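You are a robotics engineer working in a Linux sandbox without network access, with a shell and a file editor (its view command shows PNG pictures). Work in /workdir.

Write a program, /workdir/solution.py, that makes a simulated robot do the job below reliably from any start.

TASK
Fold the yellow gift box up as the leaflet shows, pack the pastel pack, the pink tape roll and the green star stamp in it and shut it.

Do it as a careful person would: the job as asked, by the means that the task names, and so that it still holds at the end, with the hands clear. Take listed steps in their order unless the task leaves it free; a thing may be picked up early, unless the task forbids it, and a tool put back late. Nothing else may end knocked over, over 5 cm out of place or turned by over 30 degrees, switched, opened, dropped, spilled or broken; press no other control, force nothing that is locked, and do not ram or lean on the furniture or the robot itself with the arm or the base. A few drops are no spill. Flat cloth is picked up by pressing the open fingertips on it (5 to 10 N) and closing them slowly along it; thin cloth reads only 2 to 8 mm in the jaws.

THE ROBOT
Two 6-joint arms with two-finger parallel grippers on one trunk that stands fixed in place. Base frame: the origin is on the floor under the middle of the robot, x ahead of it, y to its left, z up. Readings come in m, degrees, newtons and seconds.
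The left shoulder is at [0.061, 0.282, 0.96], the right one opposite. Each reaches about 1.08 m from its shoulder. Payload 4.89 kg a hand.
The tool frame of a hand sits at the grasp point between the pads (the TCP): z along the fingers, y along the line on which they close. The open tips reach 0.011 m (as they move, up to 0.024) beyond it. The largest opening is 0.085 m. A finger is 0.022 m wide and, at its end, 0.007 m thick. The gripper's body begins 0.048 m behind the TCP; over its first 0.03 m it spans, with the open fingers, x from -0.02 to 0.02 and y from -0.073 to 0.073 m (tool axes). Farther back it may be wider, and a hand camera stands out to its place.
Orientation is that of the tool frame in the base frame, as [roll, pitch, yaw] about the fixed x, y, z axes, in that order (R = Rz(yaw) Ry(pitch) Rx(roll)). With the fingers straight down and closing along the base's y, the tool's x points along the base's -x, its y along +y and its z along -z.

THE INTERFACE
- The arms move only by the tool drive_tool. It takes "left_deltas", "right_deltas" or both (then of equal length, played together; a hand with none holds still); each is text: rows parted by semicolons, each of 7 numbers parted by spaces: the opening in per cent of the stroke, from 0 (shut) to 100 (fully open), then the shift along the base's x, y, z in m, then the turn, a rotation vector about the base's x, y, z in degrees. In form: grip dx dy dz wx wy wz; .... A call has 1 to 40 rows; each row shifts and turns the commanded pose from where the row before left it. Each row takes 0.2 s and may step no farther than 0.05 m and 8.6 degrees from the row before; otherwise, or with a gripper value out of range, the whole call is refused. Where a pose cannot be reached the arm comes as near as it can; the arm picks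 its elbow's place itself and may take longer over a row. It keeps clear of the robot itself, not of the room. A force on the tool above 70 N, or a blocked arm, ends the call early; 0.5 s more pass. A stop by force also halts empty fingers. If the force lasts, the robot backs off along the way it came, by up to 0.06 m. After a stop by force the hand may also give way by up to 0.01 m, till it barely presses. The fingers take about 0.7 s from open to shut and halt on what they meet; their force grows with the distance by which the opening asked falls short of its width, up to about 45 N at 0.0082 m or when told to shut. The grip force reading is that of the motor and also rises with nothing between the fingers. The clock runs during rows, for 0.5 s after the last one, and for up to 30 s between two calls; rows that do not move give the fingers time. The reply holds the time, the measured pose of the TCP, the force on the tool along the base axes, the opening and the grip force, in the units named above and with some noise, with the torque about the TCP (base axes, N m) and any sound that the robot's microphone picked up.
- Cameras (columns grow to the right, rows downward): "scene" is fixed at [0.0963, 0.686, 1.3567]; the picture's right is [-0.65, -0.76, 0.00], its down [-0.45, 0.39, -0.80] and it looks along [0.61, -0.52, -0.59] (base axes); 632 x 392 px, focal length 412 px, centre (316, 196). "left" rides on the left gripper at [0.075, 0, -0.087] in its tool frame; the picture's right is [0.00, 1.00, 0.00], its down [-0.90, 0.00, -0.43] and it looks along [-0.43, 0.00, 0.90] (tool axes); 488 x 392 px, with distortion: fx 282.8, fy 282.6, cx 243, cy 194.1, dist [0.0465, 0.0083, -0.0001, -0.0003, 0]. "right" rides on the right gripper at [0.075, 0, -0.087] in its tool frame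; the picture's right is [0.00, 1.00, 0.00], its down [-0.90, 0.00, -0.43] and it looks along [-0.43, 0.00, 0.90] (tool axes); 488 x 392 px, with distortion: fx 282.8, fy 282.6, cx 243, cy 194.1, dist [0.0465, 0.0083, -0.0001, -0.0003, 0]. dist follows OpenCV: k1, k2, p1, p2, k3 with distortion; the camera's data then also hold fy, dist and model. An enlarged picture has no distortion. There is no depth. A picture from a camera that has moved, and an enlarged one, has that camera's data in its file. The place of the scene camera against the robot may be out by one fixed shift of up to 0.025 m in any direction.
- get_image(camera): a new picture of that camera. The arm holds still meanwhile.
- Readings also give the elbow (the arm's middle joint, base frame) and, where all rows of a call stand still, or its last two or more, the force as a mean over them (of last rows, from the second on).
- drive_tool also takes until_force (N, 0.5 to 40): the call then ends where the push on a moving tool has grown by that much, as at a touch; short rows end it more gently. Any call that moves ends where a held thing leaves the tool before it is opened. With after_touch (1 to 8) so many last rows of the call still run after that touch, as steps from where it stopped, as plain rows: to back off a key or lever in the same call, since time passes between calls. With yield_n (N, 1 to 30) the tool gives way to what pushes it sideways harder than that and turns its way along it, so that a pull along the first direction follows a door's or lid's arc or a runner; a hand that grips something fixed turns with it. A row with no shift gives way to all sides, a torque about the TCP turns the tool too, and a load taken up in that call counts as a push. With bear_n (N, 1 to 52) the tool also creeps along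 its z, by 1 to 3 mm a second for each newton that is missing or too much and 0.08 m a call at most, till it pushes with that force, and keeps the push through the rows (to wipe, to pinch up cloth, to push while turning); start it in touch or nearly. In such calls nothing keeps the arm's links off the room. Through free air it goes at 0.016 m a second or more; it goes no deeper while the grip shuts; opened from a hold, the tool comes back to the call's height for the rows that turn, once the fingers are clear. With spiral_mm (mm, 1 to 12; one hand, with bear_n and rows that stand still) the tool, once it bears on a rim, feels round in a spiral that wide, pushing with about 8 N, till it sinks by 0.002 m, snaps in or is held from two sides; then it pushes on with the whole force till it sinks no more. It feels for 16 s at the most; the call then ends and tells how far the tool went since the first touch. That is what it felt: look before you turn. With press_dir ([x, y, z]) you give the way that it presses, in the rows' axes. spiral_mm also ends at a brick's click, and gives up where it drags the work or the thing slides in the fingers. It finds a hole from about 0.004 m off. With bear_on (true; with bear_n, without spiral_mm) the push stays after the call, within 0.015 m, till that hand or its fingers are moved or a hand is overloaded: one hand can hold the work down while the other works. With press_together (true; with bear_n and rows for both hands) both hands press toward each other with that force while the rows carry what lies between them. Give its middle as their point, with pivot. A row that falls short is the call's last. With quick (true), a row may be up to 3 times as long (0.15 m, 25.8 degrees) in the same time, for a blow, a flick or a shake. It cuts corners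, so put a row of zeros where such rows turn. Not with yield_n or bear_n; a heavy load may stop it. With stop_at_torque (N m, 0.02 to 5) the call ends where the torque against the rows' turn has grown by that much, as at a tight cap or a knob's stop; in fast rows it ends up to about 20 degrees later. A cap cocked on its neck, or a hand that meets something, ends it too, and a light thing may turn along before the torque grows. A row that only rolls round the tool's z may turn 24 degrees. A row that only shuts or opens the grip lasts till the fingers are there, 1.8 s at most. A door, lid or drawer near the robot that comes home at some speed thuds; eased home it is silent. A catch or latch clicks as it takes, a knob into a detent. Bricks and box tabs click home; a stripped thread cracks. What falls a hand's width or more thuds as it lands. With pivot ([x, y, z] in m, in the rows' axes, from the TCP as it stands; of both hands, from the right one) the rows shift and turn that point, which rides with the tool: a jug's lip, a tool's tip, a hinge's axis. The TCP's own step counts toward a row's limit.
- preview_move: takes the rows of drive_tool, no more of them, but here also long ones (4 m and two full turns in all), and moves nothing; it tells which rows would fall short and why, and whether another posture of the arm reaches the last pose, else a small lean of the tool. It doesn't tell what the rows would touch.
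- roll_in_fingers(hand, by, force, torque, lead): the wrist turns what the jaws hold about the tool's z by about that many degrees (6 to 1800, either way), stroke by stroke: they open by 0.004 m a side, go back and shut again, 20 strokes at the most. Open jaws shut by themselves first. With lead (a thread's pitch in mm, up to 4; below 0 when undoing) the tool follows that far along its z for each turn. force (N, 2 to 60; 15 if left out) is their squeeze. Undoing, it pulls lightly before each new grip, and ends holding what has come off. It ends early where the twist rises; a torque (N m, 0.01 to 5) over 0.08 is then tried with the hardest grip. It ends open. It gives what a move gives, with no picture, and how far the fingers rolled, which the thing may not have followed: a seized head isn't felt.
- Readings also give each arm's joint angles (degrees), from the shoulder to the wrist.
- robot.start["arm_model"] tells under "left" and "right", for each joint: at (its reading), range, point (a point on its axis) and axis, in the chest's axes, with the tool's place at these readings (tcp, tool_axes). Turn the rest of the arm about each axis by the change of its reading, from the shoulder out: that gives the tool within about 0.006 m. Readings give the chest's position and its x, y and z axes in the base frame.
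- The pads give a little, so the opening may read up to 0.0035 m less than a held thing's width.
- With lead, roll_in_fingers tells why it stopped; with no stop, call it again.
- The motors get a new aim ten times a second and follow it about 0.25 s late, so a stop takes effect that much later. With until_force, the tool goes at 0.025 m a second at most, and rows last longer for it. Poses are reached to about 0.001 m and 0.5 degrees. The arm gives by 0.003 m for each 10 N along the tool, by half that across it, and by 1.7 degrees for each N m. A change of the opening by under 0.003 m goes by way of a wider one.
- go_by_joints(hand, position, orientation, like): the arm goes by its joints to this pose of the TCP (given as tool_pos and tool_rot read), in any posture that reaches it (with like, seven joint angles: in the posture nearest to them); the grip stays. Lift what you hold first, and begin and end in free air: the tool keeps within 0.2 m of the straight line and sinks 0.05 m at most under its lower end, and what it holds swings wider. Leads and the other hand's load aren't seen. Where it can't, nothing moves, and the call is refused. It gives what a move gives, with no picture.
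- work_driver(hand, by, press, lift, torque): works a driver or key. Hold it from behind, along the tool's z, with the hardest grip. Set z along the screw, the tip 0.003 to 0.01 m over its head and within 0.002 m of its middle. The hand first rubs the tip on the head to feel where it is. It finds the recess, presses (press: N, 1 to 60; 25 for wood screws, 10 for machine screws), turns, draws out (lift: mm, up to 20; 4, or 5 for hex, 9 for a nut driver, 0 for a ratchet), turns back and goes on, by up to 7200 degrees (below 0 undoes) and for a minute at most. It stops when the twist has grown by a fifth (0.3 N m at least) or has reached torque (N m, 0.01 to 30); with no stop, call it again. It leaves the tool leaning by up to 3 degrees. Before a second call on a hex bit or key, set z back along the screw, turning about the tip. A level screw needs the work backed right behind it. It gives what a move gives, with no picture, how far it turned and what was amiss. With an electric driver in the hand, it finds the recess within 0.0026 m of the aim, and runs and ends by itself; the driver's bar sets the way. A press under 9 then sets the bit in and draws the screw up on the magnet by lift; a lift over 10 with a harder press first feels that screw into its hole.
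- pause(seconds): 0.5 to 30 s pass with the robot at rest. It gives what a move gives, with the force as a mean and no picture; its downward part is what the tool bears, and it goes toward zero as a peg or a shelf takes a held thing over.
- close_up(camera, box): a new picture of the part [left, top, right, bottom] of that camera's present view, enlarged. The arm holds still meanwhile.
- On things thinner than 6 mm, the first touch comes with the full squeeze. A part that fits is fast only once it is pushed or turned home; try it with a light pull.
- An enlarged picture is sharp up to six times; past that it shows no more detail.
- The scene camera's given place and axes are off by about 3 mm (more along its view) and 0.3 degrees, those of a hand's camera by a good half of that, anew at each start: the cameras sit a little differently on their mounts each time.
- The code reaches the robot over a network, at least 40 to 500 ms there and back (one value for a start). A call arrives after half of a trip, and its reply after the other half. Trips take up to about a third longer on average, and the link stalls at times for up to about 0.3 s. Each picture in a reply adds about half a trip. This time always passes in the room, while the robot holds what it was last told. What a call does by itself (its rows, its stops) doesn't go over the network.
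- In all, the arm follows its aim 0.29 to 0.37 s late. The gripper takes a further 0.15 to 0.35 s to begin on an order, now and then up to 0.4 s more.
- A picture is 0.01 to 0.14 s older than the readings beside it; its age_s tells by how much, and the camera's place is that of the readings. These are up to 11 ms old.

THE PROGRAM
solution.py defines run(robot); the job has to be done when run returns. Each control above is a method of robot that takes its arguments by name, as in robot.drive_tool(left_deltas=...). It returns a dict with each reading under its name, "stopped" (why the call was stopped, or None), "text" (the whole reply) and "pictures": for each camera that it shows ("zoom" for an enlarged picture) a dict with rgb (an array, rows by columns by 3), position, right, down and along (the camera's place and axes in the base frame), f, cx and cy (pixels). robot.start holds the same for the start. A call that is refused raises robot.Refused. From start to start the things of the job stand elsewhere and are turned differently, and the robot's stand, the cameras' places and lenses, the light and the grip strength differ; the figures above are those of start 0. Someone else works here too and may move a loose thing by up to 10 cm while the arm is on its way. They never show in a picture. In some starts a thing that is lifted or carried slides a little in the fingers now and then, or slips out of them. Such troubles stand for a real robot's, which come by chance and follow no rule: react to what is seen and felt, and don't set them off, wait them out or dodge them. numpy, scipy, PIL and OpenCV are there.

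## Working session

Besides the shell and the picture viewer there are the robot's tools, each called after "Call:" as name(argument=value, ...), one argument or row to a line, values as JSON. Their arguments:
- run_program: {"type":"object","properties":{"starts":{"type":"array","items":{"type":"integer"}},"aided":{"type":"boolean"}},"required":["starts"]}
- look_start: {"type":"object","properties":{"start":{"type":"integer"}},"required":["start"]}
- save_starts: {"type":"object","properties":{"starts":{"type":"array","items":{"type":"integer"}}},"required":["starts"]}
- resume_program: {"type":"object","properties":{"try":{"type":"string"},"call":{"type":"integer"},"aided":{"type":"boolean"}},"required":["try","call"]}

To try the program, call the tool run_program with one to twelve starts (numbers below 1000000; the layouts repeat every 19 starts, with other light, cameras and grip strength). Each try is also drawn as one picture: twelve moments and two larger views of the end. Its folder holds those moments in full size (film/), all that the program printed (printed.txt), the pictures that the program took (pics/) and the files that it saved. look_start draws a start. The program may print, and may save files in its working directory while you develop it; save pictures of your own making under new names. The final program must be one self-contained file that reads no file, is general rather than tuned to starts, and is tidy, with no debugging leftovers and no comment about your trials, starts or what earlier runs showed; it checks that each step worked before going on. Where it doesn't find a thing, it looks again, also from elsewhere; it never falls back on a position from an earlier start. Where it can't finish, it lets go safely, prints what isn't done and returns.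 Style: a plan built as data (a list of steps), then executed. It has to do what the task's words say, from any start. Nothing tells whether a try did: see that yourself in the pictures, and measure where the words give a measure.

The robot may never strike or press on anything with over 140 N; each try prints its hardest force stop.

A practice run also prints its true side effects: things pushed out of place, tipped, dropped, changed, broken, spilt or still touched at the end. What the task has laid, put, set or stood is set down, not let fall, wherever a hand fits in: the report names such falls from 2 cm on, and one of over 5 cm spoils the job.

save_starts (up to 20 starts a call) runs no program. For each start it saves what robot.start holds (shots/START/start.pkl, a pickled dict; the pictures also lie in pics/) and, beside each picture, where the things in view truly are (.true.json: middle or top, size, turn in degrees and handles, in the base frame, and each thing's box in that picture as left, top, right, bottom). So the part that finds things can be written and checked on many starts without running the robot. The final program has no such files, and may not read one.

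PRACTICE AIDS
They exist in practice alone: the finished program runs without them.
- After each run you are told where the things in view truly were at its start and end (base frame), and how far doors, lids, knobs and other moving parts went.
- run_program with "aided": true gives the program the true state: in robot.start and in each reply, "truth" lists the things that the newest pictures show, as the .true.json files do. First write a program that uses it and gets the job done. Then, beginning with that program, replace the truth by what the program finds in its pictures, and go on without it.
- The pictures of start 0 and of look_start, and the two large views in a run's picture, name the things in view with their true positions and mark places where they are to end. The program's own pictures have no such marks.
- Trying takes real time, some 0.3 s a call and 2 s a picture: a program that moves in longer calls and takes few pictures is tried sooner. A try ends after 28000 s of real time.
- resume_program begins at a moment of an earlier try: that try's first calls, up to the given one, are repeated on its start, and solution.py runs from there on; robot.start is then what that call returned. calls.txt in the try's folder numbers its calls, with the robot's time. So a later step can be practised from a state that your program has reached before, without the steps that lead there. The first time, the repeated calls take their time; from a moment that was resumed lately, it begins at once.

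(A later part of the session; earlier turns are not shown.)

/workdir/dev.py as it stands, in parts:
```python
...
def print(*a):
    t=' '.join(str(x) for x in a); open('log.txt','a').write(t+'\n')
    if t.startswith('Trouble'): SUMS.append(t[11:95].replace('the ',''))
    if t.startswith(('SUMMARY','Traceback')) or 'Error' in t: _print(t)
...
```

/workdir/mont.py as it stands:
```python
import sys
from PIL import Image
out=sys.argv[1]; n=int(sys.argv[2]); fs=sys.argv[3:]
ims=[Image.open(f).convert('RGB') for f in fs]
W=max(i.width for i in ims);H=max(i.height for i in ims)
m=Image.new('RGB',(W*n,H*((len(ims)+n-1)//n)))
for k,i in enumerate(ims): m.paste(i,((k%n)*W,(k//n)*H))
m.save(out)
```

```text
truly, parts that move: yellow gift box left side turns from 90 (shut) to 0 (open) degrees: 0 at the start, 0 to 152.6 on the way, 89.9 at the end; yellow gift box left back ear turns from 90 (shut) to 0 (open) degrees: 0 at the start, -51.2 to 156 on the way, 92.8 at the end; yellow gift box left front ear turns from 90 (shut) to 0 (open) degrees: -0 at the start, -51.3 to 151.7 on the way, 89.6 at the end; yellow gift box back wall turns from 90 (shut) to 0 (open) degrees: -0 at the start, -0.2 to 90.6 on the way, 87.6 at the end; yellow gift box inner wall turns from 90 (shut) to 0 (open) degrees: 0 at the start, -0.3 to 109.3 on the way, 93.5 at the end; yellow gift box front wall turns from 90 (shut) to 0 (open) degrees: -0 at the start, -0.1 to 90.5 on the way, 89.5 at the end; yellow gift box wall top turns from 90 (shut) to 0 (open) degrees: -0 at the start, -0 to 97.7 on the way, 85.7 at the end; yellow gift box left lid wing turns from 90 (shut) to 0 (open) degrees: 0 at the start, -0.1 to 164.1 on the way, 96.9 at the end
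The box is folded, packed and shut.

start 140: the program ran to its end; ended at 678 s after 243 calls; force stops 0; side effects: none; picture: runs/058_start140/film.png
truly, at the start (base frame, m): yellow gift box middle [0.807, 0.219, 0.741], turned 17.0 degrees; pastel pack middle [0.723, -0.112, 0.754], turned 8.0 degrees; yellow gift box inside top [0.806, 0.221, 0.743], turned 17.0 degrees; pink tape roll middle [0.746, -0.201, 0.754], turned 2.0 degrees; green star stamp middle [0.71, -0.265, 0.755], turned -10.0 degrees; yellow gift box left side middle [0.685, 0.182, 0.741], turned to 0.0 degrees (shut 90.0, open 0.0); yellow gift box left back ear middle [0.649, 0.298, 0.741], turned to 0.0 degrees (shut 90.0, open 0.0); yellow gift box back wall middle [0.77, 0.336, 0.741], turned to -0.0 degrees (shut 90.0, open 0.0); yellow gift box left front ear middle [0.722, 0.065, 0.741], turned to -0.0 degrees (shut 90.0, open 0.0); yellow gift box left lid wing middle [0.623, 0.416, 0.741], turned to 0.0 degrees (shut 90.0, open 0.0); wooden board middle [0.725, -0.177, 0.745], turned 2.0 degrees; yellow gift box front wall middle [0.843, 0.102, 0.741], turned to -0.0 degrees (shut 90.0, open 0.0); yellow gift box lid middle [0.736, 0.448, 0.741], turned to 0.0 degrees (shut 90.0, open 0.0); yellow gift box wall top middle [0.851, 0.075, 0.741], turned to -0.0 degrees (shut 90.0, open 0.0); yellow gift box inner wall middle [0.86, 0.048, 0.741], turned to 0.0 degrees (shut 90.0, open 0.0); yellow gift box right side middle [0.928, 0.257, 0.741], turned to 0.0 degrees (shut 90.0, open 0.0)
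truly, at the end (base frame, m): yellow gift box middle [0.719, 0.183, 0.741], turned 12.0 degrees; yellow gift box wall top middle [0.739, 0.092, 0.793], turned to 87.5 degrees (shut 90.0, open 0.0); yellow gift box lid flap middle [0.737, 0.1, 0.772], turned to 87.5 degrees (shut 90.0, open 0.0); yellow gift box front wall middle [0.739, 0.089, 0.767], turned to 89.4 degrees (shut 90.0, open 0.0); yellow gift box inner wall middle [0.738, 0.096, 0.768], turned to 91.7 degrees (shut 90.0, open 0.0); yellow gift box left front ear middle [0.668, 0.077, 0.767], turned to 89.6 degrees (shut 90.0, open 0.0); yellow gift box lid middle [0.718, 0.19, 0.793], turned to 92.1 degrees (shut 90.0, open 0.0); yellow gift box right lid wing middle [0.813, 0.207, 0.773], turned to 91.6 degrees (shut 90.0, open 0.0); yellow gift box left lid wing middle [0.626, 0.167, 0.773], turned to 96.8 degrees (shut 90.0, open 0.0); yellow gift box right side middle [0.819, 0.204, 0.767], turned to 89.5 degrees (shut 90.0, open 0.0); yellow gift box left side middle [0.62, 0.162, 0.767], turned to 89.6 degrees (shut 90.0, open 0.0); yellow gift box back wall middle [0.699, 0.279, 0.767], turned to 87.6 degrees (shut 90.0, open 0.0); wooden board middle [0.725, -0.177, 0.745], turned 2.0 degrees; leaflet middle [1.114, 0.176, 0.873], turned -84.0 degrees
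truly, parts that move: yellow gift box left side turns from 90 (shut) to 0 (open) degrees: 0 at the start, 0 to 152 on the way, 89.6 at the end; yellow gift box left back ear turns from 90 (shut) to 0 (open) degrees: 0 at the start, -48.9 to 158.7 on the way, 90.2 at the end; yellow gift box back wall turns from 90 (shut) to 0 (open) degrees: -0 at the start, -0 to 90.6 on the way, 87.6 at the end; yellow gift box left front ear turns from 90 (shut) to 0 (open) degrees: -0 at the start, -48.9 to 152.1 on the way, 89.6 at the end; yellow gift box left lid wing turns from 90 (shut) to 0 (open) degrees: 0 at the start, -0.1 to 164.1 on the way, 96.8 at the end; yellow gift box front wall turns from 90 (shut) to 0 (open) degrees: -0 at the start, -0.1 to 90.6 on the way, 89.4 at the end; yellow gift box lid turns from 90 (shut) to 0 (open) degrees: 0 at the start, -1.3 to 92.1 on the way, 92.1 at the end; yellow gift box wall top turns from 90 (shut) to 0 (open) degrees: -0 at the start, -0 to 97.3 on the way, 87.5 at the end
The box is folded, packed and shut.

start 141: the program ran to its end; ended at 677 s after 254 calls; force stops 0; side effects: none; picture: runs/058_start141/film.png
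truly, at the start (base frame, m): yellow gift box middle [0.782, 0.051, 0.741], turned -19.0 degrees; pastel pack middle [0.873, -0.301, 0.754], turned -77.0 degrees; yellow gift box inside top [0.782, 0.053, 0.743], turned -19.0 degrees; pink tape roll middle [0.786, -0.332, 0.754], turned -83.0 degrees; green star stamp middle [0.719, -0.302, 0.755], turned -95.0 degrees; yellow gift box left side middle [0.662, 0.093, 0.741], turned to 0.0 degrees (shut 90.0, open 0.0); yellow gift box left back ear middle [0.702, 0.208, 0.741], turned to 0.0 degrees (shut 90.0, open 0.0); yellow gift box left front ear middle [0.621, -0.023, 0.741], turned to -0.0 degrees (shut 90.0, open 0.0); yellow gift box back wall middle [0.822, 0.166, 0.741], turned to -0.0 degrees (shut 90.0, open 0.0); yellow gift box left lid wing middle [0.752, 0.319, 0.741], turned to 0.0 degrees (shut 90.0, open 0.0); yellow gift box front wall middle [0.741, -0.064, 0.741], turned to -0.0 degrees (shut 90.0, open 0.0); yellow face cloth middle [0.791, -0.57, 0.755]; wooden board middle [0.809, -0.309, 0.745], turned -83.0 degrees; yellow gift box wall top middle [0.732, -0.092, 0.741], turned to -0.0 degrees (shut 90.0, open 0.0); yellow gift box lid middle [0.861, 0.277, 0.741], turned to 0.0 degrees (shut 90.0, open 0.0); yellow gift box inner wall middle [0.722, -0.118, 0.741], turned to 0.0 degrees (shut 90.0, open 0.0)
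truly, at the end (base frame, m): yellow gift box middle [0.714, 0.183, 0.741], turned 12.0 degrees; yellow gift box wall top middle [0.733, 0.091, 0.793], turned to 85.9 degrees (shut 90.0, open 0.0); yellow gift box lid flap middle [0.731, 0.099, 0.773], turned to 87.7 degrees (shut 90.0, open 0.0); yellow gift box front wall middle [0.734, 0.088, 0.767], turned to 89.5 degrees (shut 90.0, open 0.0); yellow gift box inner wall middle [0.732, 0.095, 0.768], turned to 93.3 degrees (shut 90.0, open 0.0); yellow gift box lid middle [0.713, 0.19, 0.793], turned to 92.0 degrees (shut 90.0, open 0.0); yellow gift box left lid wing middle [0.619, 0.167, 0.773], turned to 91.9 degrees (shut 90.0, open 0.0); yellow gift box right lid wing middle [0.807, 0.206, 0.773], turned to 92.8 degrees (shut 90.0, open 0.0); yellow gift box left side middle [0.615, 0.162, 0.767], turned to 89.8 degrees (shut 90.0, open 0.0); yellow gift box right side middle [0.814, 0.204, 0.767], turned to 89.5 degrees (shut 90.0, open 0.0); yellow gift box back wall middle [0.694, 0.279, 0.767], turned to 87.6 degrees (shut 90.0, open 0.0); leaflet middle [1.104, 0.187, 0.873], turned -94.0 degrees; wooden board middle [0.809, -0.309, 0.745], turned -83.0 degrees
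truly, parts that move: yellow gift box left side turns from 90 (shut) to 0 (open) degrees: 0 at the start, 0 to 153.1 on the way, 89.8 at the end; yellow gift box left back ear turns from 90 (shut) to 0 (open) degrees: 0 at the start, -52.9 to 157.8 on the way, 90.7 at the end; yellow gift box left front ear turns from 90 (shut) to 0 (open) degrees: -0 at the start, -52.9 to 155.1 on the way, 89.6 at the end; yellow gift box back wall turns from 90 (shut) to 0 (open) degrees: -0 at the start, -0.3 to 90.6 on the way, 87.6 at the end; yellow gift box left lid wing turns from 90 (shut) to 0 (open) degrees: 0 at the start, -0.5 to 161 on the way, 91.9 at the end; yellow gift box front wall turns from 90 (shut) to 0 (open) degrees: -0 at the start, -0.1 to 90.6 on the way, 89.5 at the end; yellow gift box wall top turns from 90 (shut) to 0 (open) degrees: -0 at the start, -0 to 97.4 on the way, 85.9 at the end; yellow gift box lid turns from 90 (shut) to 0 (open) degrees: 0 at the start, -1.4 to 92 on the way, 92 at the end
Trouble in 'pack the pastel pack': the pastel pack slipped out of the fingers
The box is folded, packed and shut.

start 142: the program ran to its end; ended at 673 s after 251 calls; force stops 0; side effects: none; picture: runs/058_start142/film.png
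truly, at the start (base frame, m): yellow gift box middle [0.691, 0.272, 0.741], turned 26.0 degrees; pastel pack middle [0.708, -0.095, 0.754], turned 108.0 degrees; yellow gift box inside top [0.69, 0.273, 0.743], turned 26.0 degrees; pink tape roll middle [0.792, -0.057, 0.754], turned 102.0 degrees; green star stamp middle [0.862, -0.081, 0.755], turned 90.0 degrees; yellow gift box back wall middle [0.637, 0.382, 0.741], turned to -0.0 degrees (shut 90.0, open 0.0); yellow gift box left back ear middle [0.523, 0.325, 0.741], turned to 0.0 degrees (shut 90.0, open 0.0); yellow gift box left side middle [0.577, 0.216, 0.741], turned to 0.0 degrees (shut 90.0, open 0.0); yellow gift box lid middle [0.585, 0.486, 0.741], turned to -0.0 degrees (shut 90.0, open 0.0); yellow gift box right back ear middle [0.751, 0.437, 0.741], turned to 0.0 degrees (shut 90.0, open 0.0); wooden board middle [0.772, -0.082, 0.745], turned 102.0 degrees; yellow gift box left lid wing middle [0.479, 0.438, 0.741], turned to 0.0 degrees (shut 90.0, open 0.0); yellow gift box right side middle [0.805, 0.328, 0.741], turned to 0.0 degrees (shut 90.0, open 0.0); yellow gift box right lid wing middle [0.689, 0.541, 0.741], turned to 0.0 degrees (shut 90.0, open 0.0); yellow gift box front wall middle [0.745, 0.162, 0.741], turned to -0.0 degrees (shut 90.0, open 0.0); yellow gift box left front ear middle [0.631, 0.106, 0.741], turned to -0.0 degrees (shut 90.0, open 0.0)
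truly, at the end (base frame, m): yellow gift box middle [0.647, 0.203, 0.741], turned 13.0 degrees; yellow gift box wall top middle [0.668, 0.111, 0.793], turned to 86.6 degrees (shut 90.0, open 0.0); yellow gift box lid flap middle [0.666, 0.119, 0.773], turned to 87.8 degrees (shut 90.0, open 0.0); yellow gift box front wall middle [0.668, 0.108, 0.767], turned to 89.4 degrees (shut 90.0, open 0.0); yellow gift box inner wall middle [0.667, 0.115, 0.768], turned to 92.6 degrees (shut 90.0, open 0.0); yellow gift box left front ear middle [0.597, 0.096, 0.767], turned to 89.6 degrees (shut 90.0, open 0.0); yellow gift box lid middle [0.646, 0.21, 0.793], turned to 91.9 degrees (shut 90.0, open 0.0); yellow gift box left lid wing middle [0.554, 0.185, 0.773], turned to 95.5 degrees (shut 90.0, open 0.0); yellow gift box right lid wing middle [0.739, 0.227, 0.773], turned to 95.6 degrees (shut 90.0, open 0.0); yellow gift box left side middle [0.548, 0.181, 0.767], turned to 89.8 degrees (shut 90.0, open 0.0); yellow gift box right side middle [0.746, 0.225, 0.767], turned to 89.6 degrees (shut 90.0, open 0.0); wooden board middle [0.772, -0.081, 0.745], turned 102.0 degrees; yellow gift box back wall middle [0.626, 0.298, 0.767], turned to 87.6 degrees (shut 90.0, open 0.0); leaflet middle [1.006, 0.33, 0.873], turned -84.0 degrees
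truly, parts that move: yellow gift box back wall turns from 90 (shut) to 0 (open) degrees: -0 at the start, -0.1 to 90.6 on the way, 87.6 at the end; yellow gift box left back ear turns from 90 (shut) to 0 (open) degrees: 0 at the start, -52.2 to 155.1 on the way, 90.6 at the end; yellow gift box left side turns from 90 (shut) to 0 (open) degrees: 0 at the start, 0 to 152.9 on the way, 89.8 at the end; yellow gift box lid turns from 90 (shut) to 0 (open) degrees: -0 at the start, -1.4 to 91.9 on the way, 91.9 at the end; yellow gift box right back ear turns from 90 (shut) to 0 (open) degrees: 0 at the start, -35.3 to 161.7 on the way, 93.6 at the end; yellow gift box left lid wing turns from 90 (shut) to 0 (open) degrees: 0 at the start, 0 to 161.6 on the way, 95.5 at the end; yellow gift box right side turns from 90 (shut) to 0 (open) degrees: 0 at the start, 0 to 148.6 on the way, 89.6 at the end; yellow gift box right lid wing turns from 90 (shut) to 0 (open) degrees: 0 at the start, 0 to 162.2 on the way, 95.6 at the end
The box is folded, packed and shut.
```

```bash
cd /workdir; cmp solution.py runs/058_start131/solution.py && echo same_as_run; fs=""; gs=""; for n in $(seq 131 142); do fs="$fs $(ls runs/058_start$n/pics/*_right.png | tail -1)"; gs="$gs $(ls runs/058_start$n/pics/*_left.png | tail -1)"; done; echo $fs | wc -w; python3 mont.py tmp/m1.png 4 $fs; python3 mont.py tmp/m2.png 4 $gs; cat runs/05[78]_*/printed.txt | sort | uniq -c
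```

```text
same_as_run
12
     24 The box is folded, packed and shut.
      2 Trouble in 'pack the pastel pack': the pastel pack slipped out of the fingers
```

View /workdir/tmp/m1.png

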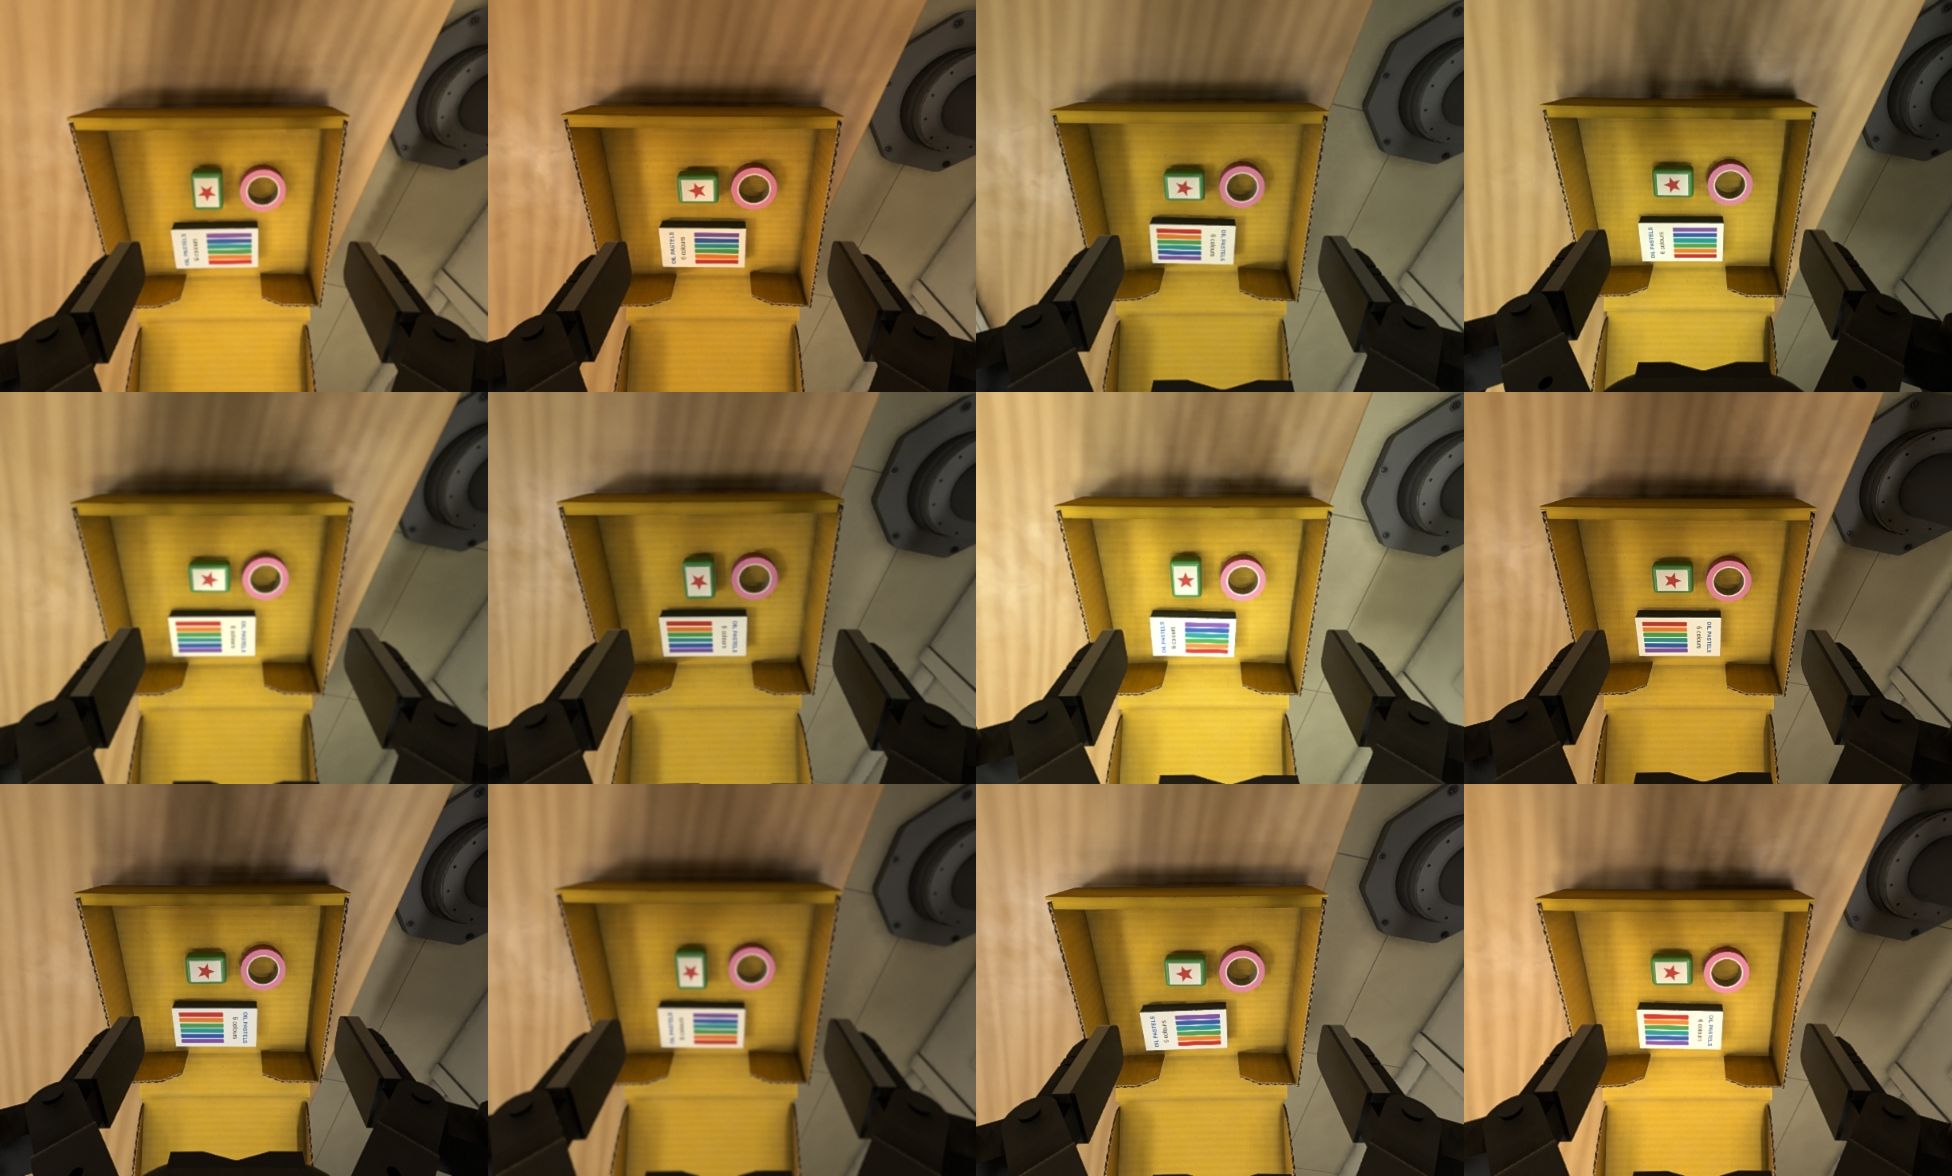

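View /workdir/tmp/m2.png

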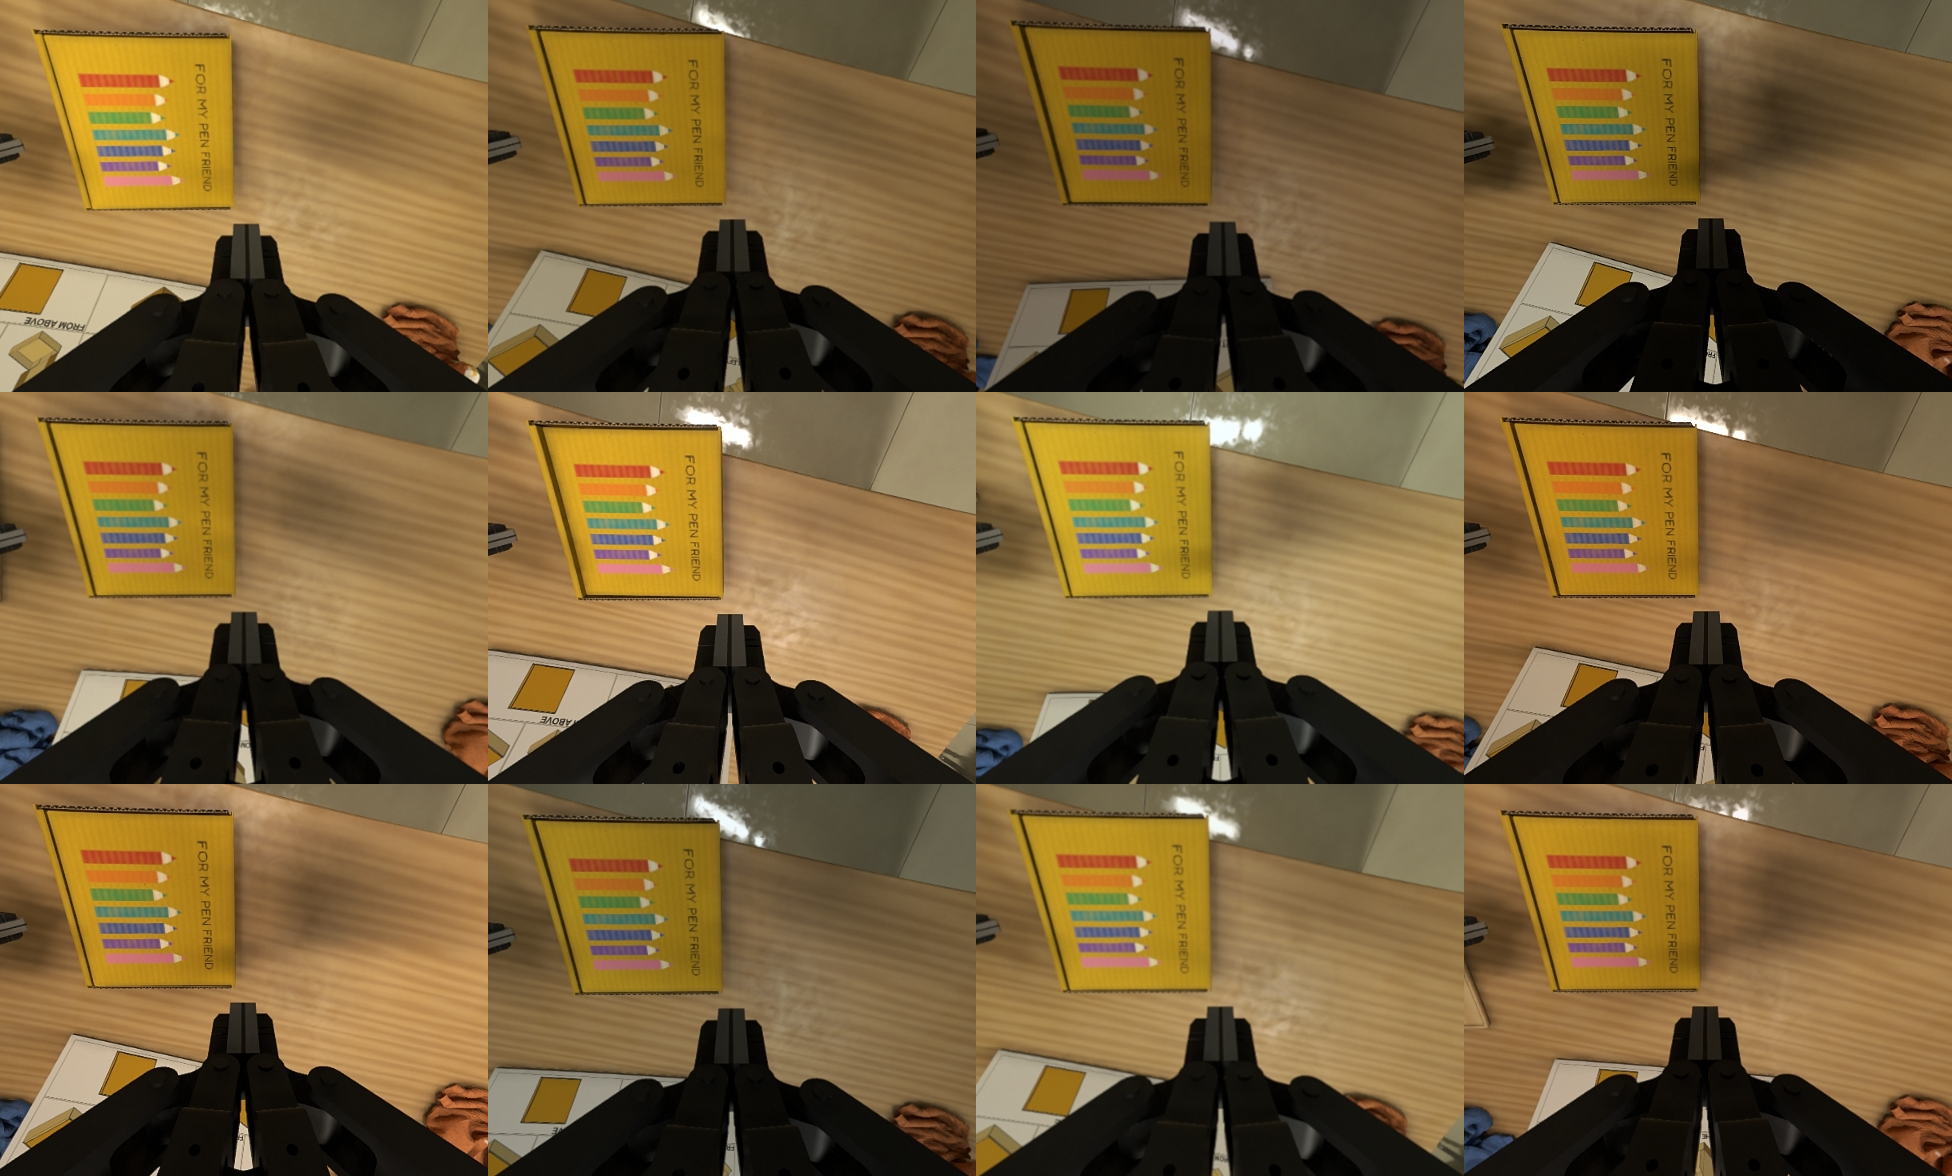

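```bash
cd /workdir; cmp solution.py runs/058_start142/solution.py && echo "identical to the tried file"; grep -nE "open\(|truth|pickle|json|imwrite|imread|TODO|debug|start [0-9]|run [0-9]" solution.py; grep -nE "^(import|from) |print\(" solution.py; python3 - <<'E'
import ast,collections
t=ast.parse(open('solution.py').read())
used=collections.Counter([n.id for n in ast.walk(t) if isinstance(n,ast.Name) and isinstance(n.ctx,ast.Load)]+[n.attr for n in ast.walk(t) if isinstance(n,ast.Attribute)])
defs=[n.name for n in ast.walk(t) if isinstance(n,(ast.FunctionDef,ast.ClassDef))]+[x.id for n in t.body if isinstance(n,ast.Assign) for g in n.targets for x in ast.walk(g) if isinstance(x,ast.Name)]
print('unused:',[d for d in defs if not used[d] and d not in('run','__init__')])
E
```

```text
identical to the tried file
7:import re
8:from collections import Counter, namedtuple
9:from contextlib import suppress
10:from itertools import product
12:import cv2
13:import numpy as np
14:from scipy.spatial.transform import Rotation
640:                print(f"The {hand} hand could not draw back all the way: {trouble}")
1210:        print(f"Trouble in '{step.name}': {trouble}")
1225:            print("Not done:", "; ".join(step.name for step in PLAN[number:]))
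1228:    print("The box is folded, packed and shut.")
unused: []
```

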